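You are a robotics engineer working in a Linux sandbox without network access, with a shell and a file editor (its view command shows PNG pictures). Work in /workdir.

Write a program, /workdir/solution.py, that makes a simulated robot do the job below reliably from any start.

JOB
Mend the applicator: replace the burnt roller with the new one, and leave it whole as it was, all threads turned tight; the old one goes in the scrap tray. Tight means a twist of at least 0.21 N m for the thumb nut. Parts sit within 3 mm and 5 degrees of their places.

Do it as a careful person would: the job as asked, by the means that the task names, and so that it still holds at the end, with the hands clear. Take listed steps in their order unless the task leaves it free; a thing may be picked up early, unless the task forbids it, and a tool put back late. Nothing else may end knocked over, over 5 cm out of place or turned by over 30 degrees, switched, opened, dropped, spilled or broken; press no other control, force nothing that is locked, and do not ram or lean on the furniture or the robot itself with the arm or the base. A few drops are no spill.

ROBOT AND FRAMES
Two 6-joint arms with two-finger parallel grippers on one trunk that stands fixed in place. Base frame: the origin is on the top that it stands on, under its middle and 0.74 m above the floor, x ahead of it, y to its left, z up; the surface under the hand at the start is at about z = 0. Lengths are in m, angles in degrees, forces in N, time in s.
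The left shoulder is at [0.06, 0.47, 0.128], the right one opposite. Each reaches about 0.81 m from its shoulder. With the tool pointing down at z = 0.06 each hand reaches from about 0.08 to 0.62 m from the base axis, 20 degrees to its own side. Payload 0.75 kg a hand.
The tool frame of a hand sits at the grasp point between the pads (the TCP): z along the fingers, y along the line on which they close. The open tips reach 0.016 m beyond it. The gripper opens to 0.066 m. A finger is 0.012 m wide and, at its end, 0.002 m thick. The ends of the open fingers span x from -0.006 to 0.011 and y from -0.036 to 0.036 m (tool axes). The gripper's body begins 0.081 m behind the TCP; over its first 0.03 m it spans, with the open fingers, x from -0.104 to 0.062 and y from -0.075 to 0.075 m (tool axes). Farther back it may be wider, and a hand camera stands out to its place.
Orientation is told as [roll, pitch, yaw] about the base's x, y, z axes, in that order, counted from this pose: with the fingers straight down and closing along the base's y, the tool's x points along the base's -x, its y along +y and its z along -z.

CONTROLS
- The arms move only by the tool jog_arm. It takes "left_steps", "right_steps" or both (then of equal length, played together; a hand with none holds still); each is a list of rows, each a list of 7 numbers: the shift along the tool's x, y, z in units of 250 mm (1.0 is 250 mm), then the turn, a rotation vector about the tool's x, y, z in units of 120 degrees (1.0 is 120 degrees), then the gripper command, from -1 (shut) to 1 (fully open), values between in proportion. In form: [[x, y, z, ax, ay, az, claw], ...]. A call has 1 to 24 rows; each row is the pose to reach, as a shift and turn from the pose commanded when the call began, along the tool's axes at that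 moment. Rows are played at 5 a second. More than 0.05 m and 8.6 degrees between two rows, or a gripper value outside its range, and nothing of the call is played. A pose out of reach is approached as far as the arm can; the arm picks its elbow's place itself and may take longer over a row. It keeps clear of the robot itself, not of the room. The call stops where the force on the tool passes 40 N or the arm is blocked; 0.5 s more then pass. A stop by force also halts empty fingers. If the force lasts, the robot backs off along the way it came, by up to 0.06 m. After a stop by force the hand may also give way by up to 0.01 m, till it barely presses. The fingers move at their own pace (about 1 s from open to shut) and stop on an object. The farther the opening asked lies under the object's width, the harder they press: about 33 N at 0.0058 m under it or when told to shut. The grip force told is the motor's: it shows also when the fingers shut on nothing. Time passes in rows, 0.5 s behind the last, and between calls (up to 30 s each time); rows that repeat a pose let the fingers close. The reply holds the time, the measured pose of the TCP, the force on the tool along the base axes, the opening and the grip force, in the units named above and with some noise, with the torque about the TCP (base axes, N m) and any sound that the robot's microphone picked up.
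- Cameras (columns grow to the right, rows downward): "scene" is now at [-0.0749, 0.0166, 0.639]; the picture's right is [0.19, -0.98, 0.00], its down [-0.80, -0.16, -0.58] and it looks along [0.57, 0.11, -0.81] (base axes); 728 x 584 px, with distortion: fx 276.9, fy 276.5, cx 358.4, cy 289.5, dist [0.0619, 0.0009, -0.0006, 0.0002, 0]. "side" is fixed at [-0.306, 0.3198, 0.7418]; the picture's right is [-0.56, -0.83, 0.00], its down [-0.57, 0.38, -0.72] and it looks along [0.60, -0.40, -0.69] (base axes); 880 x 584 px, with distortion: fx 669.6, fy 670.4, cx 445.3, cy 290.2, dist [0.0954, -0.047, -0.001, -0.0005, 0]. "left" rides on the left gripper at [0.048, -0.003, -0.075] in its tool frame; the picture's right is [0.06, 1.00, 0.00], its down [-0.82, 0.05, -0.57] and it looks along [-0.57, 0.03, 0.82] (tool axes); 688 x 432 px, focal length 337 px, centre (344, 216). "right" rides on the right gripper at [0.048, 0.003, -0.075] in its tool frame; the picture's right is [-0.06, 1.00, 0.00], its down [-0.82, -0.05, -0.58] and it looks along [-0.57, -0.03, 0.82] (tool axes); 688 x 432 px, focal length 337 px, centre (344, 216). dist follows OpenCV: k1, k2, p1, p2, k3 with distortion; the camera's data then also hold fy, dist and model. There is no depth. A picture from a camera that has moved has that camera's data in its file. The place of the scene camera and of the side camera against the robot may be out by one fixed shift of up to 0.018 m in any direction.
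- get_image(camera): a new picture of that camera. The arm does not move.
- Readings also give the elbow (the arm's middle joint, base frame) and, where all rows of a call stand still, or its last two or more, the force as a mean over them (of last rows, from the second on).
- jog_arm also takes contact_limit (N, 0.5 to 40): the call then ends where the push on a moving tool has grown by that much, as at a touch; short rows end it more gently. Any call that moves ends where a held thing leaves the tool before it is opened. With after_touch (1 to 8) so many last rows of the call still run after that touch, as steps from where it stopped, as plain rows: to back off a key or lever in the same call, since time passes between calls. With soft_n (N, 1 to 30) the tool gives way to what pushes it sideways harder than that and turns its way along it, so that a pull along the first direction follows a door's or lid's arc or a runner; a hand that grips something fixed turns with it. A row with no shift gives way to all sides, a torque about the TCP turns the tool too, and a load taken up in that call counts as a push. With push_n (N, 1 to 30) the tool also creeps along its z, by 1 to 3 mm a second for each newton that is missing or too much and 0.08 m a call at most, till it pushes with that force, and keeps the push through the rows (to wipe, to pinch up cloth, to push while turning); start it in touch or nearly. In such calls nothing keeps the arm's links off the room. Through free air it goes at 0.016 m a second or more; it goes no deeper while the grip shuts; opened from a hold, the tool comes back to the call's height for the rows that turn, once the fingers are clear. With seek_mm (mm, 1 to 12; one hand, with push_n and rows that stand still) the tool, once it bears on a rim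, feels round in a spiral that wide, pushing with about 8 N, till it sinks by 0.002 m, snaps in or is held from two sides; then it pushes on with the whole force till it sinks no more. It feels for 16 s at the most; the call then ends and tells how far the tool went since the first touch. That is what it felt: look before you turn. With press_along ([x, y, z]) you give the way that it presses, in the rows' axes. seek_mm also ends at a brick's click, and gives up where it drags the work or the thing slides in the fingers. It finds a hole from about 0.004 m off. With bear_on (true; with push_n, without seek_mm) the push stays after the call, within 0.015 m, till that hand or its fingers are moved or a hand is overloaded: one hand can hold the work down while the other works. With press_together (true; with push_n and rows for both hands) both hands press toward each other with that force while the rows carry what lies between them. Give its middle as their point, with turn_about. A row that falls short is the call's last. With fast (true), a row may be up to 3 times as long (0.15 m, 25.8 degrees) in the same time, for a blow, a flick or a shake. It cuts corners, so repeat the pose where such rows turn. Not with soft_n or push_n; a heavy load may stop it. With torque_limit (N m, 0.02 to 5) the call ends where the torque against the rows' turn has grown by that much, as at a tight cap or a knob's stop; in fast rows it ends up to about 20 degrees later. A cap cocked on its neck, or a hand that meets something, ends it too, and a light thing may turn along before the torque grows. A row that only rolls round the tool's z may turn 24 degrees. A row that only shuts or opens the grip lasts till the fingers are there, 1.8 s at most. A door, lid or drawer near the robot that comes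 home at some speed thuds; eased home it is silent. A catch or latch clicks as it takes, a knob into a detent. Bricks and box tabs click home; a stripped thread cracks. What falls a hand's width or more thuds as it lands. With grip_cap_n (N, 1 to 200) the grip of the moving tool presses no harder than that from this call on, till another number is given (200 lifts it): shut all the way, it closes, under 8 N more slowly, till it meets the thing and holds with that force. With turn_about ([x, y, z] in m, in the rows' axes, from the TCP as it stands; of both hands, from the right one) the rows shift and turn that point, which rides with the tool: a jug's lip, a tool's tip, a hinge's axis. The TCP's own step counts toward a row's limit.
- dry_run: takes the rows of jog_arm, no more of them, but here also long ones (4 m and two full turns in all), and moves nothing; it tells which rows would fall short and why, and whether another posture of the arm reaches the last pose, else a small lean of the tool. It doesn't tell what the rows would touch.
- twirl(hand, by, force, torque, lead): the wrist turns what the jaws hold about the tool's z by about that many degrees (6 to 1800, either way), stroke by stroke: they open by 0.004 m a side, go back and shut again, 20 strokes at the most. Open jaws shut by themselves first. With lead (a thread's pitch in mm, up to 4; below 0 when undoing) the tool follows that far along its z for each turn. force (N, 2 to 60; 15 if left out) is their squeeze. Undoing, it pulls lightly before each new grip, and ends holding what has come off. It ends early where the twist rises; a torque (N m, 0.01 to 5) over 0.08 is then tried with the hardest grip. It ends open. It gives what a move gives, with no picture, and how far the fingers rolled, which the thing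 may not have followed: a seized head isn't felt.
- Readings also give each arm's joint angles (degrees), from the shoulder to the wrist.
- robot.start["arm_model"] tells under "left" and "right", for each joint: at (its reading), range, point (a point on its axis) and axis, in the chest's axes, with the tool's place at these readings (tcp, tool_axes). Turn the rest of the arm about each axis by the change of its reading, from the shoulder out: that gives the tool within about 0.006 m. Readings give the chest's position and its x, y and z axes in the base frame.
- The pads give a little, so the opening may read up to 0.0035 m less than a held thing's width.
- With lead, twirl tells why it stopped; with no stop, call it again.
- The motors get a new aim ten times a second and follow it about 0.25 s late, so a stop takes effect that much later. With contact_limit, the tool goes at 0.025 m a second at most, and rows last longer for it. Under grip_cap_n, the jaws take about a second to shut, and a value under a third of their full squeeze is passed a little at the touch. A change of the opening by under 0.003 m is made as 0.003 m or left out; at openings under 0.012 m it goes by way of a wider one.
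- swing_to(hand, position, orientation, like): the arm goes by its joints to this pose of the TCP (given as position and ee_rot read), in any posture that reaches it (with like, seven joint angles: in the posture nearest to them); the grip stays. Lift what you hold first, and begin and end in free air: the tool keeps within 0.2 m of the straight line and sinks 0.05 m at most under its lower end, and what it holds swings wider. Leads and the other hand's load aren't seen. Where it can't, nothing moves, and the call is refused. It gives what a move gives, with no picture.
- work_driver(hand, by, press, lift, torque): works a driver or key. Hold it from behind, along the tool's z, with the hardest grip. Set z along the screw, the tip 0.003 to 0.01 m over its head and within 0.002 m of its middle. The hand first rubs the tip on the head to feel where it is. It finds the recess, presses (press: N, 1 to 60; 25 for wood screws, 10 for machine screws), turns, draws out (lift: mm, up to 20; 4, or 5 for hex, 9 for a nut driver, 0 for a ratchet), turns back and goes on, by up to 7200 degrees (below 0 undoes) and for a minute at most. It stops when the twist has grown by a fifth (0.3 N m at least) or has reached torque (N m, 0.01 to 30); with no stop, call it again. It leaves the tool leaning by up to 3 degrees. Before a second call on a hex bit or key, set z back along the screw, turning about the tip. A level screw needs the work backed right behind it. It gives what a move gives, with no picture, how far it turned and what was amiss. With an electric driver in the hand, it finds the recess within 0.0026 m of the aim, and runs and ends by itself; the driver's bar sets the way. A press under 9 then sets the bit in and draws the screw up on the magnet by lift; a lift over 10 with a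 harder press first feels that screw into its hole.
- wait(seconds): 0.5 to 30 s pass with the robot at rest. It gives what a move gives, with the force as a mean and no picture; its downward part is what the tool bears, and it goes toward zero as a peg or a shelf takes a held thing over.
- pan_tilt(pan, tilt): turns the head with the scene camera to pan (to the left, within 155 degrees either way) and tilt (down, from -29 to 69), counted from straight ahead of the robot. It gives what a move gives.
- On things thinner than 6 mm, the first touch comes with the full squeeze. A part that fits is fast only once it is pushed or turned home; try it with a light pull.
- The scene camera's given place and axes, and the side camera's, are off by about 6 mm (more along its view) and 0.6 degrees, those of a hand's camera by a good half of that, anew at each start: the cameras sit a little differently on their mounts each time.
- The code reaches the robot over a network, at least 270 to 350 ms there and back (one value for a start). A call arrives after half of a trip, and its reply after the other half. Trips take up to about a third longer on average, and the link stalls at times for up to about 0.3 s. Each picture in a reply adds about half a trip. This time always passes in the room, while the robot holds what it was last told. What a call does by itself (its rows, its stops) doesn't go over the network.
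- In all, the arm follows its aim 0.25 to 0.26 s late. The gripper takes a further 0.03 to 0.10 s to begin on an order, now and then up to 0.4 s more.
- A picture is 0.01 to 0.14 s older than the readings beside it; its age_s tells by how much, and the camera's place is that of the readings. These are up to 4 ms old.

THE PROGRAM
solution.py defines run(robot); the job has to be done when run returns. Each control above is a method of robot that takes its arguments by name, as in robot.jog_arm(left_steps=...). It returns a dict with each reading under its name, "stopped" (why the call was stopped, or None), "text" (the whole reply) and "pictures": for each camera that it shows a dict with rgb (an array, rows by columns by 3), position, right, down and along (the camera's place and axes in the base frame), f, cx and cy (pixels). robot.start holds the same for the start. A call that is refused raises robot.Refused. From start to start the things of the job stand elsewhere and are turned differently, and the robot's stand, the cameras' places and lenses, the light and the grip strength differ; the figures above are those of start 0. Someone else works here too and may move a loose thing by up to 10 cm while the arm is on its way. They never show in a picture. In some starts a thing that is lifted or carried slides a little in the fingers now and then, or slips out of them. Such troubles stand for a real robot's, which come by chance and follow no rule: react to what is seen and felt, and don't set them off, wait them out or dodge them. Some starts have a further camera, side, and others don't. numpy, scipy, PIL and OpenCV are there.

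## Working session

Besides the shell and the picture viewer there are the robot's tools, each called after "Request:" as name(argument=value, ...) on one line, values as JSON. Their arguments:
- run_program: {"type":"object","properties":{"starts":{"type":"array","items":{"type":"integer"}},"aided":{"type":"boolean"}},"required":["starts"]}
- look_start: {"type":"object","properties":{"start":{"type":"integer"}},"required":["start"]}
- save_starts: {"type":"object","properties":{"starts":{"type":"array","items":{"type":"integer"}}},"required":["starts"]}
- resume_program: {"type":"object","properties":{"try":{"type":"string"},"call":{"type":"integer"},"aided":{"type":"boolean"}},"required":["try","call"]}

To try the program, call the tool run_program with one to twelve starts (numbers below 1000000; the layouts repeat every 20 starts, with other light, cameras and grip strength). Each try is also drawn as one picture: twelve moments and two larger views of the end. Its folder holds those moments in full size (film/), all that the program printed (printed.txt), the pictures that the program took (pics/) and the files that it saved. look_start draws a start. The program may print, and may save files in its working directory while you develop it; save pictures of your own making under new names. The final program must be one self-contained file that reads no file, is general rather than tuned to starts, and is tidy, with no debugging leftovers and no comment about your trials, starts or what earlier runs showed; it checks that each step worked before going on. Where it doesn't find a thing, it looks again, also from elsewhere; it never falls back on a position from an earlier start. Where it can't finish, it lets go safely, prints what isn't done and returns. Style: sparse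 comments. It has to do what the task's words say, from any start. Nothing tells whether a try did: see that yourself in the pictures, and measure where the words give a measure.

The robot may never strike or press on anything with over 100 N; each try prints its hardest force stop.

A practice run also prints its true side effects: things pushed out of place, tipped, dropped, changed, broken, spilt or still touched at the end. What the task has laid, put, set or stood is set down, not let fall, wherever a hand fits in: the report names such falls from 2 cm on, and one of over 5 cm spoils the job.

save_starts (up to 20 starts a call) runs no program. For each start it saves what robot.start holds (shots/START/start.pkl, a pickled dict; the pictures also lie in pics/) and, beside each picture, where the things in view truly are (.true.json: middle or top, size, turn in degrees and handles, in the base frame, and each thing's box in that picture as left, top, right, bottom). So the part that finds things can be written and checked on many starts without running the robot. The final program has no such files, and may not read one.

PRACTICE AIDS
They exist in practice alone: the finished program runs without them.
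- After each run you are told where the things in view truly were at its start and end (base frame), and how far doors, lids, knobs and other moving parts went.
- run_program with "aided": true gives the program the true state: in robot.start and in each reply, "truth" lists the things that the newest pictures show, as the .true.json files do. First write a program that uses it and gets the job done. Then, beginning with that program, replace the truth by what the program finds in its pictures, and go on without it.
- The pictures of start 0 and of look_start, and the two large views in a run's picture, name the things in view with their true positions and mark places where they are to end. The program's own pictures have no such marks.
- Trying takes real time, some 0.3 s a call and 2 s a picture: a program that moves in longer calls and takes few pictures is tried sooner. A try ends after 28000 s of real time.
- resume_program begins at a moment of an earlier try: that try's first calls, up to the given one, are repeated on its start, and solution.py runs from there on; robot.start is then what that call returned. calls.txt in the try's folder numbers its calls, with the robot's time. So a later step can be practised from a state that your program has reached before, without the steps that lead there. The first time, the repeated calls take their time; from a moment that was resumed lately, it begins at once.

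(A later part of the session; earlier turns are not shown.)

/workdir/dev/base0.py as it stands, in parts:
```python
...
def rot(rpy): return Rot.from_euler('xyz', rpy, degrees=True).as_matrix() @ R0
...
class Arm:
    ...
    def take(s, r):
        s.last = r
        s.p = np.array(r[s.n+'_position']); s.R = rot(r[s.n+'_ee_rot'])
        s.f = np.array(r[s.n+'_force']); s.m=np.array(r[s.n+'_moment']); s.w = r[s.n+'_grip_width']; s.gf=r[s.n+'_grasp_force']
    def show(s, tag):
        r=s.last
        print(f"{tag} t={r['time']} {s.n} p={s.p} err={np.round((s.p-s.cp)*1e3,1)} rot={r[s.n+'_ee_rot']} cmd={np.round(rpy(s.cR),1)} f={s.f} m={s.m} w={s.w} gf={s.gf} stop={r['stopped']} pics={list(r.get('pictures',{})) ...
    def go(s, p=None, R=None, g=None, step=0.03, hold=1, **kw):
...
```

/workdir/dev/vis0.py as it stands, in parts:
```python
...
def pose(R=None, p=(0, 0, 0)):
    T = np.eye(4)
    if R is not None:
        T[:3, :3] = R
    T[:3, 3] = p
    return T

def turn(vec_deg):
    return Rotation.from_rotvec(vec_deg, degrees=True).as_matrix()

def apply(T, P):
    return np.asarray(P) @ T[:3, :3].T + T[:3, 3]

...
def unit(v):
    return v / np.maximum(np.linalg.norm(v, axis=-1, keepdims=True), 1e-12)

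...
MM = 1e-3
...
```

```bash
cd /workdir; head -12 runs/005_start2/printed.txt
```

```text
t=2.7 cmd=[-10. 400. 150.] p=[ -9.3 398.8 150.5] rot=[ 0.  -0.6  0.5] f=[ 5.7 -8.5  5.7] 
t=6.1 cmd=[ 0.  0. 50.] p=[ 2.2  1.3 44.2] rot=[-0.1  0.9 -0.5] f=[ 4.8 13.6  3.6] 
t=7.6 cmd=[0. 0. 0.] p=[1.7 0.2 6.4] rot=[-0.6 -0.7 -0.2] f=[0.5 2.2 7. ] 
t=9.4 cmd=[0. 0. 0.] p=[1.6 0.6 5.7] rot=[-0.6 -0.6 -0.2] f=[0.9 1.8 5.8] 
t=11.2 cmd=[0. 0. 0.] p=[1.6 0.6 5.7] rot=[-0.6 -0.6 -0.2] f=[1.2 1.7 6.5] 
t=12.7 cmd=[1. 0. 0.] p=[1.6 0.6 5.7] rot=[-0.6 -0.6 -0.2] f=[-0.5  1.3  7.2] 
t=14.1 cmd=[2. 0. 0.] p=[1.8 0.4 4.8] rot=[-0.6 -0.5  0. ] f=[-1.6 -1.9  3.7] 
t=15.6 cmd=[3. 0. 0.] p=[2.3 0.3 4.4] rot=[-0.5 -0.5  0. ] f=[-1.4 -1.8  3.4] 
t=17.0 cmd=[4. 0. 0.] p=[ 4.  -0.3  4.5] rot=[-0.5 -0.5  0. ] f=[-1.  -3.6  2.4] 
t=18.5 cmd=[3. 0. 0.] p=[ 4.  -0.3  4.5] rot=[-0.5 -0.5  0. ] f=[-0.3  0.7  2.5] 
t=20.0 cmd=[2. 0. 0.] p=[ 3.5 -0.2  4.5] rot=[-0.5 -0.5  0.1] f=[0.6 0.7 2.7] 
t=21.4 cmd=[1. 0. 0.] p=[3.  0.1 4.3] rot=[-0.5 -0.5  0. ] f=[0.3 0.8 4.2] 
```

```bash
cd /workdir; cat > dev/kin.py <<'EOF'
import sys,pickle; sys.path.insert(0,'dev')
from vis0 import *
from base0 import rot
np.set_printoptions(suppress=True,linewidth=200)
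USED=[0,1,3,4,5,6]
class Chain:
    def __init__(s,m):
        s.at=np.array(m['at'])[USED]; s.axis=unit(np.array(m['axis'])[USED]); s.point=np.array(m['point'])[USED]+[0,0,.128]
        u,_,vt=np.linalg.svd(np.array(m['tool_axes']).T); s.home=pose(u@vt,np.array(m['tcp'])+[0,0,.128])
    def fk(s,q):
        T=np.eye(4); ax=[];pt=[]
        for a,p,R in zip(s.axis,s.point,turn(s.axis*(q-s.at)[:,None])):
            ax.append(T[:3,:3]@a); pt.append(apply(T,p)); T=T@pose(R,p-R@p)
        T=T@s.home; ax=np.array(ax)
        return T,np.hstack([np.cross(ax,T[:3,3]-np.array(pt))*np.pi/180/MM,ax]).T
    def ik(s,goal,q):
        for _ in range(20):
            T,J=s.fk(q); e=np.r_[(goal[:3,3]-T[:3,3])/MM,Rotation.from_matrix(goal[:3,:3]@T[:3,:3].T).as_rotvec(degrees=True)]
            q=q+np.linalg.solve(J,e)
            if abs(e).max()<1e-3: break
        return q
if __name__=='__main__':
  for s in (2,4,12):
    A,L=pickle.load(open(f'runs/004_start{s}/log.pkl','rb')); am=pickle.load(open(f'shots/{s}/start.pkl','rb'))['arm_model']
    k=0
    for c,sg in (('right',1),('left',-1)):
        ch=Chain(am[c]); E=[];TT=[];D=[]
        cmds=[pose(rot([0,0,45*sg]),[0.15,-0.22*sg,0.22])]+[pose(rot([0,15,45*sg]),[0.17,-0.22*sg,0.12])]*4+[pose(rot(r),A+d) for d,r in (([0.03,0,0.23],[0,10,0]),([-0.03,0,0.17],[0,0,0]),([-0.03,-0.03*sg,0.17],[0,0,45*sg]),([0,-0.06*sg,0.2],[0,0,90*sg]),([0,0,0.2],[0,0,90*sg]),([0,0,0.16],[0,0,90*sg]),([0,0.07*sg,0.2],[-15*sg,0,90*sg]),([0,0,0.2],[0,0,125*sg]))]
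        for T in cmds:
            l=L[k][1]['last']; k+=1
            q0=np.array(l[c+'_joint angles'])[USED]; q=ch.ik(pose(rot(l[c+'_ee_rot']),l[c+'_position']),q0); qc=ch.ik(T,q0)
            J=ch.fk(q)[1]; tau=J[:3].T@np.array(l[c+'_force'])*MM*180/np.pi+J[3:].T@np.array(l[c+'_moment'])
            E.append(qc-q);TT.append(tau);D.append(q-q0)
        E,TT=np.array(E),np.array(TT)
        kp=-(E*TT).sum(0)/(E*E).sum(0)
        print(s,c,'model-read',np.round(np.abs(D).max(0),2),'kp',np.round(kp,2),'res',np.round((E+TT/kp).std(0),2))
        if s!=4: print(np.round(E.T,2))
EOF
python3 dev/kin.py
```

```text
2 right model-read [0.09 0.86 1.59 0.08 0.77 0.15] kp [-0.17  0.09 -0.13 -0.02  0.25 -0.  ] res [ 2.1  19.68 27.25  6.29  9.71 20.56]
[[  0.28  -0.17   0.03   0.03   0.03  -0.78  -0.76  -0.72  -0.41  -0.76  -0.74  -8.45  -0.96]
 [ -0.64   0.94   0.74   0.73   0.73   5.24   7.55   6.23   5.84  12.27   9.55 -21.32   9.89]
 [  0.26   0.26   0.22   0.21   0.21  -7.51 -15.78 -12.67 -12.3  -21.55 -15.66  29.08 -20.56]
 [  0.32   0.52   0.21   0.21   0.21   1.23   1.02   1.09   1.17   1.23   1.2   12.6    1.17]
 [  0.11   0.01   0.03   0.05   0.05   2.7    7.28   5.88   5.53  10.18   7.46 -10.4   10.53]
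 [ -0.03  -0.44  -0.08  -0.07  -0.07   4.91   4.1    3.77   4.35   4.16   4.12  -5.32   3.74]]
2 left model-read [0.1  0.1  0.22 0.1  0.16 0.12] kp [ 0.  0.  0. -0. -0. -0.] res [ 2848.71 42276.33 22547.78  9833.46   683.15 11573.51]
[[   -0.36    -0.26    -0.3     -0.16    -0.18 -9177.53    -0.46    -0.54    -0.53    -0.44    -0.47    -1.18    -0.75]
 [    1.       0.94     0.8      0.81     0.7   2411.22     2.4      2.07     2.22     6.16     4.85    47.72     3.19]
 [    0.2      0.14     0.14     0.14     0.16 -5041.69    -6.3     -5.46    -6.24   -10.24    -7.01   -78.02    -8.04]
 [    0.52     0.35     0.38     0.34     0.33 14457.19     0.72     0.69     0.8      0.84     0.88   -15.02     0.8 ]
 [   -0.12     0.08    -0.       0.01    -0.01   402.63     2.8      2.62     2.86     4.85     3.29    28.48     4.43]
 [   -0.37    -0.2     -0.23     0.01    -0.29  9239.99     1.91     1.8      1.84     2.04     1.9    -40.07     1.63]]
4 right model-read [0.06 0.21 0.43 0.06 0.2  0.07] kp [-0.43 -0.    0.   -0.    0.    0.  ] res [     1.12   2728.51   4528.52    113.9    1168.97 344233.44]
4 left model-read [0.07 0.39 0.83 0.07 0.42 0.07] kp [-0.3  -0.02 -0.01  0.    0.03 -0.  ] res [  1.46 120.04 447.5   26.38 114.08 131.54]
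12 right model-read [0.09 0.12 0.17 0.07 0.1  0.12] kp [ 0.33 -0.15  3.98 -0.27 -2.96  0.01] res [ 1.55 13.63  0.92  0.6   1.    4.9 ]
[[-0.24 -0.37 -0.34 -0.34 -0.27 -0.01 -0.12 -0.3  -0.1  -0.18 -0.18  0.01 -0.22]
 [-0.55  0.5   0.43  0.41  0.37  0.2  -1.39 -1.23 -1.57  0.21 -0.05  0.34 -2.11]
 [ 0.35  0.68  0.61  0.57  0.48  0.25  0.21 -0.05 -0.29  0.11  0.33 -0.31  1.37]
 [ 0.27  0.22  0.17  0.17  0.14  0.11  0.11  0.19 -0.06  0.13  0.13 -0.04  0.42]
 [-0.16 -0.19 -0.15 -0.09  0.16 -0.27 -0.3   0.05  0.19 -0.13 -0.32  0.07 -0.38]
 [-0.65 -0.49 -0.53 -0.53 -0.34  0.07  0.18 -0.22 -0.11 -0.16 -0.19 -0.02 -0.09]]
12 left model-read [0.1  0.09 0.19 0.09 0.09 0.09] kp [-0. -0.  0. -0. -0. -0.] res [  62.81  554.33 1149.87  237.28  483.89  562.46]
[[  -0.46   -0.49   -0.56   -0.56   -0.53  -10.76   -1.3    -0.92   -0.38   -1.22   -1.24 -291.48   -1.65]
 [   1.04    1.18    1.08    1.06    1.    374.38   18.56   14.21   13.41   21.52   22.12  281.07   19.17]
 [  -0.23    0.07    0.08    0.04    0.06 -770.84  -35.42  -26.13  -24.78  -37.7   -38.84 -655.1   -36.57]
 [   0.25    0.28    0.33    0.33    0.31   21.55    1.57    1.65    1.67    1.68    1.66  391.63    1.74]
 [   0.18    0.03   -0.      0.06    0.01  406.74   16.87   12.17   11.4    18.08   18.84  648.44   17.8 ]
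 [  -0.56   -0.61   -0.68   -0.68   -0.64   22.29    6.6     7.07    7.64    7.      6.88 -245.51    6.37]]
```

```bash
cd /workdir; python3 - <<'EOF'
import pickle,numpy as np
A,L=pickle.load(open('runs/004_start2/log.pkl','rb'))
print(A)
for t,r in L:
    c=list(r['pictures'])[0]; l=r['last']
    print(t,c,l['time'],l[c+'_position'],l[c+'_ee_rot'],l[c+'_joint angles'],l['stopped'], l['text'].split('head pan')[1][20:])
EOF
cat runs/004_start2/calls.txt | sed -n 10,16p
```

```text
[0.28 0.01 0.  ]
f right 6.8 [0.1531, -0.2186, 0.2184] [-0.4, 0.1, 44.7] [70.0, -16.9, 0.0, 109.6, -0.3, 87.7, 25.2] None 
f right 10.8 [0.1715, -0.2192, 0.1254] [-0.2, 13.7, 44.9] [63.0, -3.6, 0.0, 115.4, 4.1, 81.3, 17.0] None 
f right 13.8 [0.1714, -0.2192, 0.1243] [0.1, 14.0, 45.0] [62.9, -3.3, 0.0, 115.4, 4.4, 81.3, 16.7] None 
f right 16.6 [0.1714, -0.2192, 0.1242] [0.1, 14.0, 45.0] [62.9, -3.3, 0.0, 115.4, 4.4, 81.3, 16.7] None 
f right 19.4 [0.1714, -0.2192, 0.1242] [0.1, 14.0, 45.0] [62.9, -3.3, 0.0, 115.4, 4.4, 81.3, 16.7] None 
a right 24.9 [0.2923, -0.0152, 0.2303] [0.4, 8.6, 5.0] [60.1, 47.8, 0.0, 14.0, 8.7, 122.6, 59.5] None 
a right 27.5 [0.2353, -0.0194, 0.1537] [-1.3, -0.5, 4.9] [69.2, 26.6, 0.0, 66.6, -1.0, 87.8, 64.3] None 
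a right 30.8 [0.2361, -0.0478, 0.1554] [-1.2, 0.2, 49.6] [67.8, 20.6, 0.0, 75.8, -1.0, 84.3, 18.3] None 
a right 33.9 [0.2672, -0.0763, 0.1828] [-0.5, 1.4, 94.8] [62.7, 17.9, 0.0, 74.6, -1.2, 88.6, -32.0] None 
a right 36.3 [0.2639, -0.0196, 0.1989] [-1.5, -0.2, 94.8] [66.1, 27.9, 0.0, 55.7, -1.2, 95.5, -28.9] None 
a right 38.7 [0.2652, -0.0169, 0.1634] [-1.7, -0.6, 94.9] [66.1, 27.8, 0.0, 62.6, -1.2, 88.2, -28.8] None 
a right 41.2 [0.2583, 0.0516, 0.1986] [-16.3, -0.5, 95.0] [74.5, 42.1, 0.0, 32.6, -15.3, 98.8, -23.7] None 
a right 44.2 [0.2649, -0.0126, 0.1834] [-0.4, 1.1, 129.6] [66.4, 30.4, 0.0, 54.6, -1.2, 95.2, -63.4] None 
f left 51.2 [0.1497, 0.2213, 0.2257] [0.0, -1.2, -45.0] [70.5, -18.6, 0.0, 109.8, -0.5, 87.8, 25.5] None 
f left 55.2 [0.1704, 0.2191, 0.1249] [0.0, 13.8, -45.2] [63.2, -3.5, 0.0, 115.5, 4.3, 81.3, 16.7] None 
f left 58.0 [0.1702, 0.2193, 0.1243] [0.1, 14.0, -45.2] [63.2, -3.4, 0.0, 115.5, 4.3, 81.3, 16.7] None 
f left 60.8 [0.1707, 0.2195, 0.1243] [0.0, 14.0, -45.3] [63.0, -3.4, 0.0, 115.5, 4.3, 81.3, 16.5] None 
f left 63.6 [0.1706, 0.2194, 0.1239] [0.1, 14.1, -45.0] [63.0, -3.3, 0.0, 115.5, 4.3, 81.3, 16.8] None 
a left 68.6 [0.3005, 0.0206, 0.2342] [-0.7, 8.9, -2.6] [58.8, 47.3, 0.0, 14.1, 9.4, 122.7, 61.0] None 
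a left 71.4 [0.2434, 0.0223, 0.1577] [1.3, -0.2, -2.4] [68.0, 26.6, 0.0, 65.7, -0.6, 88.8, 65.6] None 
a left 74.5 [0.2429, 0.0513, 0.1583] [0.9, 0.5, -47.4] [66.7, 20.6, 0.0, 75.1, -0.7, 85.1, 19.3] None 
a left 77.7 [0.2719, 0.082, 0.1849] [0.1, 1.4, -92.4] [61.7, 17.4, 0.0, 74.9, -0.8, 88.9, -30.7] None 
a left 80.0 [0.2711, 0.0266, 0.2007] [1.1, -0.3, -92.4] [64.9, 27.3, 0.0, 56.3, -0.9, 95.7, -27.7] None 
a left 82.5 [0.2724, 0.0235, 0.1657] [1.3, -0.6, -92.4] [64.9, 27.3, 0.0, 63.0, -0.9, 88.6, -27.6] None 
a left 85.0 [0.2688, -0.0464, 0.2021] [15.9, -0.2, -92.4] [73.3, 43.6, 0.0, 29.0, -15.3, 101.6, -23.0] None 
a left 88.0 [0.2721, 0.0178, 0.1865] [0.0, 0.9, -127.3] [65.2, 30.2, 0.0, 54.2, -0.9, 96.0, -62.2] None 
10 16.6 s jog_arm
11 16.9 s get_image
12 19.4 s jog_arm
13 19.8 s get_image
14 21.9 s jog_arm
15 24.9 s jog_arm
16 25.2 s get_image
```

```bash
cd /workdir; cat dev/base0.py > solution.py; cat >> solution.py <<'EOF'
def run(robot):
    L, Rr = Arm(robot,'left'), Arm(robot,'right')
    D=[]
    Arm.show=lambda s,t:D.append((s.n,t,s.cp.copy(),s.cR.copy(),{k:v for k,v in s.last.items() if k!='pictures'}))
    rng=np.random.default_rng(0)
    L.go([0.16,0.28,0.28], rot([0,0,-45]))
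    for arm,sg in ((Rr,1),(L,-1)):
        P0=np.array([0.24,-0.07*sg,0.17])
        r=robot.swing_to(hand=arm.n,position=[float(x) for x in P0+[0,0,.03]],orientation=[0,0,70*sg]); arm.take(r); arm.cp,arm.cR=P0+[0,0,.03],rot([0,0,70*sg]); arm.show('swing')
        print(r['time'],r['stopped'],r['text'].split('head pan')[1],arm.p-arm.cp,arm.f)
        for k in range(22):
            arm.go(P0+rng.uniform(-1,1,3)*0.015,rot(np.array([0,0,70*sg])+rng.uniform(-3,3,3)),hold=[0,1,2,3][k%4])
            if k%4==0: arm.go(hold=2)
        r=robot.swing_to(hand=arm.n,position=[float(x) for x in P0],orientation=[0,0,70*sg]); arm.take(r); arm.cp,arm.cR=P0,rot([0,0,70*sg]); arm.show('swing')
        print(r['time'],r['stopped'],r['text'].split('head pan')[1],arm.p-arm.cp,arm.f)
        arm.go(hold=2); print(arm.last['time'],arm.p-arm.cp,arm.f)
        arm.go(P0+[0,0,0.02]); print(arm.last['time'],arm.p-arm.cp,arm.f)
        arm.go(g=0); print(arm.last['time'],arm.p-arm.cp,arm.f)
        arm.go(g=1); print(arm.last['time'],arm.p-arm.cp,arm.f)
        arm.go([0.16,-0.28*sg,0.28], rot([0,0,45*sg]))
    pickle.dump(D,open('log.pkl','wb'))
EOF
```

```text
(no output)
```

Request:
run_program(starts=[2,12,8])

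```text
start 2: the program ran to its end; ended at 106 s after 71 calls; force stops 0; side effects: none; picture: runs/006_start2/film.png
truly, at the start (base frame, m): new roller middle [0.325, -0.265, 0.026], turned 16.0 degrees; bearing bridge middle [0.28, -0.025, 0.093], turned -90.0 degrees; thumb nut middle [0.28, -0.036, 0.109], turned -90.0 degrees; burnt roller middle [0.28, 0.01, 0.06], turned -90.0 degrees; scrap tray top [0.159, 0.186, 0.004], turned -124.0 degrees; applicator leaflet middle [0.567, 0.093, 0.133], turned -91.0 degrees; scrap tray middle [0.159, 0.186, 0.015], turned -124.0 degrees
truly, at the end (base frame, m): new roller middle [0.325, -0.265, 0.026], turned 16.0 degrees; bearing bridge middle [0.28, -0.025, 0.093], turned -90.0 degrees; thumb nut middle [0.28, -0.036, 0.109], turned -90.0 degrees; burnt roller middle [0.28, 0.01, 0.06], turned -90.0 degrees; scrap tray top [0.159, 0.186, 0.004], turned -124.0 degrees; scrap tray middle [0.159, 0.186, 0.015], turned -124.0 degrees
4.4 None , tilt: [-2.3, 63.5] [ 0.0015 -0.0011 -0.0008] [1.8 3.  6.1]
44.4 None , tilt: [-2.3, 63.5] [ 0.0003 -0.0031 -0.0092] [ -5.3 -12.4  -5.7]
45.9 [ 0.0001 -0.0031 -0.0091] [ -5.7 -12.6  -6.4]
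47.1 [ 0.0006 -0.002  -0.0112] [ -4.3 -12.1  -7.7]
48.8 [ 0.0007 -0.0017 -0.0104] [ -5.2 -11.5  -7.3]
51.3 [ 0.0006 -0.0018 -0.0104] [-4.3 -6.5 -4. ]
56.1 None , tilt: [-2.3, 63.5] [-0.0002  0.0041 -0.0059] [-6.  14.3 -5.4]
96.7 None , tilt: [-2.3, 63.5] [ 0.0014 -0.0003 -0.0105] [  6.  -11.6   4.3]
98.1 [ 0.0015 -0.0004 -0.0107] [  5.9 -11.    4.2]
99.4 [ 0.0002  0.0015 -0.0197] [ 0.2  1.4 -6.7]
101.0 [ 0.      0.0011 -0.0193] [-2.2  4.2 -7.9]
102.7 [ 0.0004  0.0013 -0.0193] [ 3.1 -5.5 -2.1]

start 12: the program ran to its end; ended at 108 s after 71 calls; force stops 0; side effects: none; picture: runs/006_start12/film.png
truly, at the start (base frame, m): new roller middle [0.124, -0.061, 0.026], turned 85.0 degrees; bearing bridge middle [0.28, -0.075, 0.093], turned -90.0 degrees; thumb nut middle [0.28, -0.086, 0.109], turned -90.0 degrees; burnt roller middle [0.28, -0.04, 0.06], turned -90.0 degrees; scrap tray top [0.285, 0.223, 0.004], turned -98.0 degrees; scrap tray middle [0.285, 0.223, 0.015], turned -98.0 degrees; applicator leaflet middle [0.545, 0.016, 0.133], turned -97.0 degrees
truly, at the end (base frame, m): new roller middle [0.124, -0.061, 0.026], turned 85.0 degrees; bearing bridge middle [0.28, -0.075, 0.093], turned -90.0 degrees; thumb nut middle [0.28, -0.086, 0.109], turned -90.0 degrees; burnt roller middle [0.28, -0.04, 0.06], turned -90.0 degrees; scrap tray top [0.285, 0.223, 0.004], turned -98.0 degrees; scrap tray middle [0.285, 0.223, 0.015], turned -98.0 degrees
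4.3 None , tilt: [7.2, 61.5] [ 0.0008 -0.0016 -0.002 ] [-0.4 -0.6  4.2]
45.9 None , tilt: [7.2, 61.5] [ 0.0007 -0.0028 -0.0075] [ -5.7 -14.6  -5.9]
47.4 [ 0.0005 -0.0027 -0.0071] [ -5.3 -14.2  -5.7]
48.7 [ 0.0011 -0.0022 -0.0099] [ -4.8 -11.6  -6.6]
50.4 [ 0.0001 -0.0016 -0.0097] [-0.5 -0.9 -0.5]
52.0 [-0.0007 -0.0016 -0.0097] [-4.4 -7.3 -4.1]
56.8 None , tilt: [7.2, 61.5] [ 0.0001  0.004  -0.0057] [-5.3 12.2 -3.3]
99.0 None , tilt: [7.2, 61.5] [ 0.0006 -0.0004 -0.0124] [  5.7 -11.4   3.9]
100.6 [ 0.0006 -0.0005 -0.0128] [ 6.3 -9.9  4. ]
101.8 [-1.00e-04  1.00e-03 -1.93e-02] [ 0.6  1.8 -6. ]
103.6 [ 0.0001  0.001  -0.0192] [-0.1  1.1 -6.6]
105.3 [ 0.0002  0.0011 -0.0192] [-1.3  0.6 -6.3]

start 8: the program ran to its end; ended at 104 s after 71 calls; force stops 0; side effects: none; picture: runs/006_start8/film.png
truly, at the start (base frame, m): new roller middle [0.209, -0.2, 0.026], turned 129.0 degrees; bearing bridge middle [0.28, -0.075, 0.093], turned -90.0 degrees; thumb nut middle [0.28, -0.086, 0.109], turned -90.0 degrees; burnt roller middle [0.28, -0.04, 0.06], turned -90.0 degrees; scrap tray top [0.255, 0.204, 0.004], turned -77.0 degrees; scrap tray middle [0.255, 0.204, 0.015], turned -77.0 degrees; applicator leaflet middle [0.539, 0.036, 0.133], turned -70.0 degrees
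truly, at the end (base frame, m): new roller middle [0.209, -0.2, 0.026], turned 129.0 degrees; bearing bridge middle [0.28, -0.075, 0.093], turned -90.0 degrees; thumb nut middle [0.28, -0.086, 0.109], turned -90.0 degrees; burnt roller middle [0.28, -0.04, 0.06], turned -90.0 degrees; scrap tray top [0.255, 0.204, 0.004], turned -77.0 degrees; scrap tray middle [0.255, 0.204, 0.015], turned -77.0 degrees
4.5 None , tilt: [12.2, 66.5] [ 0.0012 -0.0012 -0.0011] [1.2 1.3 5.5]
44.2 None , tilt: [12.2, 66.5] [ 0.0009 -0.0034 -0.009 ] [ -4.7 -12.1  -5.6]
45.7 [ 0.0006 -0.0029 -0.0076] [ -5.3 -12.8  -5.3]
46.9 [ 0.0007 -0.0019 -0.0089] [ -4.8 -11.5  -6.1]
48.5 [ 0.0001 -0.0014 -0.0091] [-4.  -9.2 -5.1]
50.2 [ 0.     -0.0015 -0.0081] [ -6.8 -12.3  -6.1]
54.9 None , tilt: [12.2, 66.5] [ 0.0001  0.004  -0.0058] [-5.  11.3 -3.6]
94.8 None , tilt: [12.2, 66.5] [ 0.0013  0.0003 -0.0129] [  6.2 -11.2   3.3]
96.2 [ 0.0013  0.0002 -0.013 ] [  6.3 -11.6   2.5]
97.5 [ 0.0009  0.0014 -0.0218] [ 0.5  0.3 -7.2]
99.1 [ 0.0004  0.0014 -0.0212] [ 0.2  0.5 -7. ]
100.8 [ 0.0003  0.0016 -0.021 ] [-0.3  0.7 -6.9]
```

```bash
cd /workdir; cat > dev/fr.py <<'EOF'
import sys; sys.path.insert(0,'dev')
from kin import *
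for s in (2,12,8):
    D=pickle.load(open(f'runs/006_start{s}/log.pkl','rb')); am=pickle.load(open(f'shots/{s}/start.pkl','rb'))['arm_model']
    for c in ('right','left'):
        ch=Chain(am[c]); E=[];TT=[];Q=[]
        for n,t,p,R,l in D[1:]:
            if n!=c: continue
            q0=np.array(l[c+'_joint angles'])[USED]; q=ch.ik(pose(rot(l[c+'_ee_rot']),l[c+'_position']),q0); qc=ch.ik(pose(R,p),q0)
            J=ch.fk(q)[1]; tau=J[:3].T@np.array(l[c+'_force'])*MM*180/np.pi+J[3:].T@np.array(l[c+'_moment'])
            E.append(qc-q);TT.append(tau);Q.append(q)
        E,TT,Q=np.array(E),np.array(TT),np.array(Q); n=29
        fits=[np.polyfit(TT[1:n,j],E[1:n,j],1) for j in range(6)]
        print(s,c,'deg/Nm',np.round([f[0] for f in fits],2),'off',np.round([f[1] for f in fits],2),'res',np.round([np.std(E[1:n,j]-np.polyval(fits[j],TT[1:n,j])) for j in range(6)],2))
        if s==2:
            for e,t,dq in list(zip(E,TT,np.diff(Q,axis=0,prepend=Q[:1])))[:35:1 if c=='right' else 3]: print('dq',np.round(dq,1),'e',np.round(e,2),'tau',np.round(t,2))
EOF
python3 dev/fr.py
```

```text
2 right deg/Nm [-0.26  0.2  -0.12 -0.19  0.1  -4.42] off [ 0.01 -1.25 -0.52  0.01  0.14  0.06] res [0.14 0.96 0.21 0.19 0.24 0.2 ]
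dq [0. 0. 0. 0. 0. 0.] e [ 0.26 -0.36  0.38 -0.06 -0.62 -0.24] tau [-0.19 -2.04 -2.13 -0.1  -0.3   0.02]
dq [ 0.7  0.4  7.8 -3.  -7.1 -1.6] e [ 0.12  0.07 -0.2  -0.2  -0.02 -0.24] tau [-0.01 -2.49 -2.36 -0.02 -0.24  0.03]
dq [ 0.1  0.   0.1 -0.1 -0.1  0.1] e [ 0.05  0.05 -0.29 -0.1   0.09 -0.32] tau [-0.17 -2.22 -2.47 -0.05 -0.45  0.05]
dq [-1.5  2.4 -5.5  5.3  4.1  2.8] e [-0.18  0.07 -1.32  0.25  0.55  0.21] tau [ 0.3   1.38  4.99 -0.08  2.94 -0.04]
dq [-0.  -0.9  2.4 -4.4  0.  -2.7] e [-0.1  -2.36  0.08 -0.03 -0.05 -0.06] tau [ 0.45 -0.67 -5.25  0.2  -3.67  0.03]
dq [ 2.5 -0.1  3.3 -0.1 -4.6  2.2] e [ 0.09 -1.83  0.16 -0.13 -0.41  0.04] tau [-0.18 -1.35 -4.77 -0.12 -2.66 -0.02]
dq [-3.4  0.1 -4.9  4.6  5.5 -4.1] e [-0.05 -1.56 -1.11  0.28  0.39  0.25] tau [ 0.27  2.56  3.31 -0.04  0.94  0.  ]
dq [-0.   0.  -0.2  0.2  0.3 -0. ] e [-0.01 -1.57 -0.88  0.08  0.14  0.28] tau [ 0.23  2.86  3.76 -0.06  1.12  0.04]
dq [ 0.1 -0.   4.2 -1.1 -5.7  2.1] e [ 0.26 -1.7   0.02 -0.2  -0.3   0.51] tau [-0.14 -0.89 -4.03 -0.02 -2.35 -0.03]
dq [ 2.5  0.2 -6.  -2.1  4.7  2.9] e [ 0.28  0.02 -1.47 -0.32  0.67  0.25] tau [-0.17  1.51  5.23 -0.    3.07 -0.02]
dq [-2.2 -1.5  7.5  2.8 -6.  -4.5] e [-0.29 -2.24 -0.21  0.34 -0.05 -0.28] tau [-0.04 -0.7  -5.36  0.02 -3.4   0.04]
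dq [ 3.9  1.6 -6.9 -3.5  6.9  7.6] e [ 0.28  0.04 -1.35 -0.26  0.79  0.32] tau [ 0.27  1.52  5.12  0.21  3.03 -0.03]
dq [ 0.1  0.2 -0.3 -0.2  0.2  0.2] e [ 0.15 -0.12 -1.09 -0.07  0.57  0.09] tau [-0.34  2.07  5.73  0.    3.15 -0.  ]
dq [-3.3 -3.5  8.9  3.2 -7.4 -3.4] e [-0.1  -2.3   0.23  0.08 -0.43 -0.33] tau [ 0.13 -0.71 -5.18  0.06 -3.21 -0.03]
dq [ 0.1 -0.   0.8 -1.  -1.4 -3.4] e [ 0.18 -1.3   0.09 -0.17 -0.31 -0.02] tau [-0.44 -1.25 -3.77 -0.09 -1.89  0.05]
dq [ 3.2  3.4 -7.1 -3.1  4.7  1.9] e [ 0.21 -0.16 -1.11 -0.1   0.43  0.14] tau [-0.34  1.66  5.27  0.03  3.01 -0.02]
dq [-1.4  0.4 -1.6  1.7  1.1 -2.1] e [-0.07  0.03 -1.25  0.12  0.54 -0.06] tau [-0.28  2.05  5.57 -0.16  3.04 -0.01]
dq [-0.1  0.  -0.1  0.1  0.1 -0.1] e [-0.02  0.   -1.16  0.02  0.48  0.  ] tau [0.42 1.79 5.47 0.15 3.11 0.02]
dq [-2.9  0.1  0.2  0.7  0.5 -1.7] e [ 0.07 -2.    0.09 -0.17  0.04  0.16] tau [-0.12 -1.17 -5.06 -0.11 -3.32  0.05]
dq [ 0.9 -0.9  2.2  2.6 -2.9  1. ] e [ 0.17 -2.46  0.31  0.16 -0.26  0.17] tau [-0.46 -0.84 -5.32 -0.16 -3.4  -0.01]
dq [-0.6  4.6 -5.1 -0.9  4.3 -1.8] e [-0.12 -0.31 -0.82 -0.06  0.09  0.03] tau [0.37 1.87 5.46 0.11 3.12 0.03]
dq [ 2.3 -2.5  1.1  0.1 -0.3  6.6] e [ 0.19 -2.55  0.19  0.02 -0.27  0.38] tau [-0.58 -1.15 -5.34 -0.25 -3.39 -0.02]
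dq [ 0.  -0.3  0.4  0.  -0.3  0.2] e [ 0.19 -2.28 -0.17  0.01  0.02  0.19] tau [-0.26 -1.05 -5.56 -0.   -3.61  0.  ]
dq [-1.3 -0.   1.2 -1.7 -2.9 -5.2] e [-0.18 -0.78 -0.01  0.05 -0.15 -0.37] tau [ 0.24 -2.36 -3.6   0.2  -1.37  0.04]
dq [ 3.5 -0.5  1.2 -2.9  2.2  9. ] e [ 0.07 -2.22 -0.28 -0.1   0.42  0.06] tau [-0.5  -0.38 -4.21 -0.25 -3.13  0.02]
dq [-2.8  0.1 -2.2  0.   2.8 -3.2] e [-0.15 -1.48 -1.11  0.04  0.43 -0.17] tau [-0.23  2.87  3.47 -0.08  0.9   0.03]
dq [-0.1 -2.8  4.2  2.6 -4.3 -1. ] e [-0.1  -2.58  0.24  0.48 -0.29 -0.29] tau [ 0.06 -0.62 -4.83  0.02 -3.14  0.03]
dq [ 0.  -0.1  0.   0.2 -0.  -0. ] e [-0.1  -2.48  0.19  0.28 -0.25 -0.28] tau [-0.27 -0.61 -4.96 -0.17 -3.29  0.01]
dq [-1.4  0.   1.8 -1.5 -1.9 -3.3] e [-0.15 -0.46  0.3  -0.02 -0.43 -0.16] tau [ 0.24 -1.65 -1.46  0.16  0.04  0.03]
dq [ 1.  -0.1 -0.7  1.1  0.9  1.3] e [ 0.12 -0.43 -1.14  0.18  0.48 -0.1 ] tau [-0.08  1.67  4.51 -0.16  2.29 -0.05]
dq [ 0.   0.1 -0.1 -0.   0.1  0. ] e [ 0.09 -0.48 -1.05  0.19  0.34 -0.13] tau [ 0.    1.93  4.76 -0.04  2.33 -0.01]
dq [ 0.   0.  -3.5 -0.   3.6 -0. ] e [ 0.09 -0.79 -0.99  0.2   0.39 -0.12] tau [-0.45  2.36  4.72 -0.3   2.16 -0.02]
dq [-0.  -0.1 -0.   0.  -0.1 -0. ] e [ 0.09 -0.7  -0.97  0.19  0.48 -0.12] tau [ 0.01  2.22  4.6  -0.03  2.17 -0.02]
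dq [ 0.   0.  -0.1 -0.   0.1  0. ] e [ 0.08 -0.75 -0.9   0.19  0.36 -0.13] tau [ 0.57  0.95  2.47  0.31  1.12 -0.03]
dq [ -3.3 -41.9  28.5   0.2  13.   21.2] e [-0.17 -1.   -0.16  0.05  0.31  0.14] tau [ 0.33 -0.15 -3.99  0.26 -2.61 -0.05]
2 left deg/Nm [-0.35  0.14 -0.12 -0.07  0.09 -5.96] off [-0.04 -1.15 -0.22  0.11 -0.15 -0.07] res [0.13 0.98 0.23 0.12 0.26 0.19]
dq [0. 0. 0. 0. 0. 0.] e [ 0.25 -0.17 -0.88 -0.11 -0.25 -0.15] tau [-0.23  1.59  5.06 -0.06  3.34  0.03]
dq [ 0.1  1.5 -2.8 -1.1  2.2 -2.2] e [ 0.11 -0.27 -0.84  0.04  0.09 -0.52] tau [-0.61  1.34  4.54 -0.19  2.78  0.03]
dq [-4.   3.2 -9.9  3.5  6.8 -5.9] e [-0.23 -0.08 -1.13  0.24  0.34 -0.55] tau [ 0.21  2.1   5.6  -0.14  3.12  0.05]
dq [ 1.4  1.5 -1.4 -4.2 -1.3 -1.4] e [-0.02 -0.08 -1.05  0.07 -0.19 -0.42] tau [-0.37  2.03  5.45  0.11  3.41  0.11]
dq [-0.   0.1 -0.   0.  -0.2 -0. ] e [-0.02 -0.14 -0.84  0.3  -0.21 -0.45] tau [-0.5   1.51  5.05 -0.21  3.42  0.05]
dq [-2.9  1.7  0.4  1.9  1.2 -6.7] e [-0.23 -0.23  0.3   0.27  0.01 -0.08] tau [ 0.21 -1.93 -1.96  0.04 -0.79  0.01]
dq [ 3.5 -1.   6.2 -3.6 -7.9  1.5] e [ 0.17 -2.43  0.35 -0.12 -0.6   0.28] tau [-0.26 -1.08 -5.61 -0.13 -3.37 -0.05]
dq [-2.7  0.   0.8  1.2 -0.8  0.6] e [-0.18 -1.43  0.29  0.03 -0.41  0.35] tau [ 0.02 -0.87 -2.93 -0.08 -1.66 -0.01]
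dq [-1.3 -0.7 -1.6  1.5  4.8 -3.6] e [-0.31 -2.48 -0.4   0.33 -0.03 -0.52] tau [ 0.25  2.99  2.19  0.05 -0.27  0.03]
dq [-0.1  0.3 -0.6  0.1  0.7 -0.1] e [-0.13 -0.31 -0.67  0.1   0.06 -0.22] tau [0.37 1.61 4.94 0.12 2.71 0.04]
dq [-0.  -0.   0.1  0.  -0.2 -0. ] e [ 0.32 -1.58  0.27 -0.37 -0.33  0.46] tau [-0.35 -1.08 -3.8  -0.06 -2.09 -0.02]
dq [-0.  -0.   0.  -0.1 -0.  -0. ] e [ 0.12 -1.9  -0.92 -0.    0.22  0.11] tau [-0.21  1.3  -0.69 -0.02 -1.16 -0.03]
12 right deg/Nm [-0.35  0.19 -0.12 -0.19  0.09 -4.25] off [-0.06 -1.15 -0.53  0.07  0.05 -0.07] res [0.16 0.86 0.27 0.17 0.25 0.25]
12 left deg/Nm [-0.37  0.17 -0.11 -0.28  0.05 -4.47] off [ 0.   -1.13 -0.33  0.    0.04  0.02] res [0.12 0.97 0.2  0.2  0.25 0.17]
8 right deg/Nm [-0.36  0.23 -0.12  0.02  0.07 -4.22] off [ 0.05 -1.34 -0.26  0.04 -0.04  0.05] res [0.13 0.95 0.29 0.22 0.28 0.21]
8 left deg/Nm [-0.54 -0.03 -0.12 -0.22  0.08 -5.82] off [-0.01 -1.12 -0.25  0.04 -0.06 -0.03] res [0.13 0.98 0.23 0.15 0.25 0.2 ]
```

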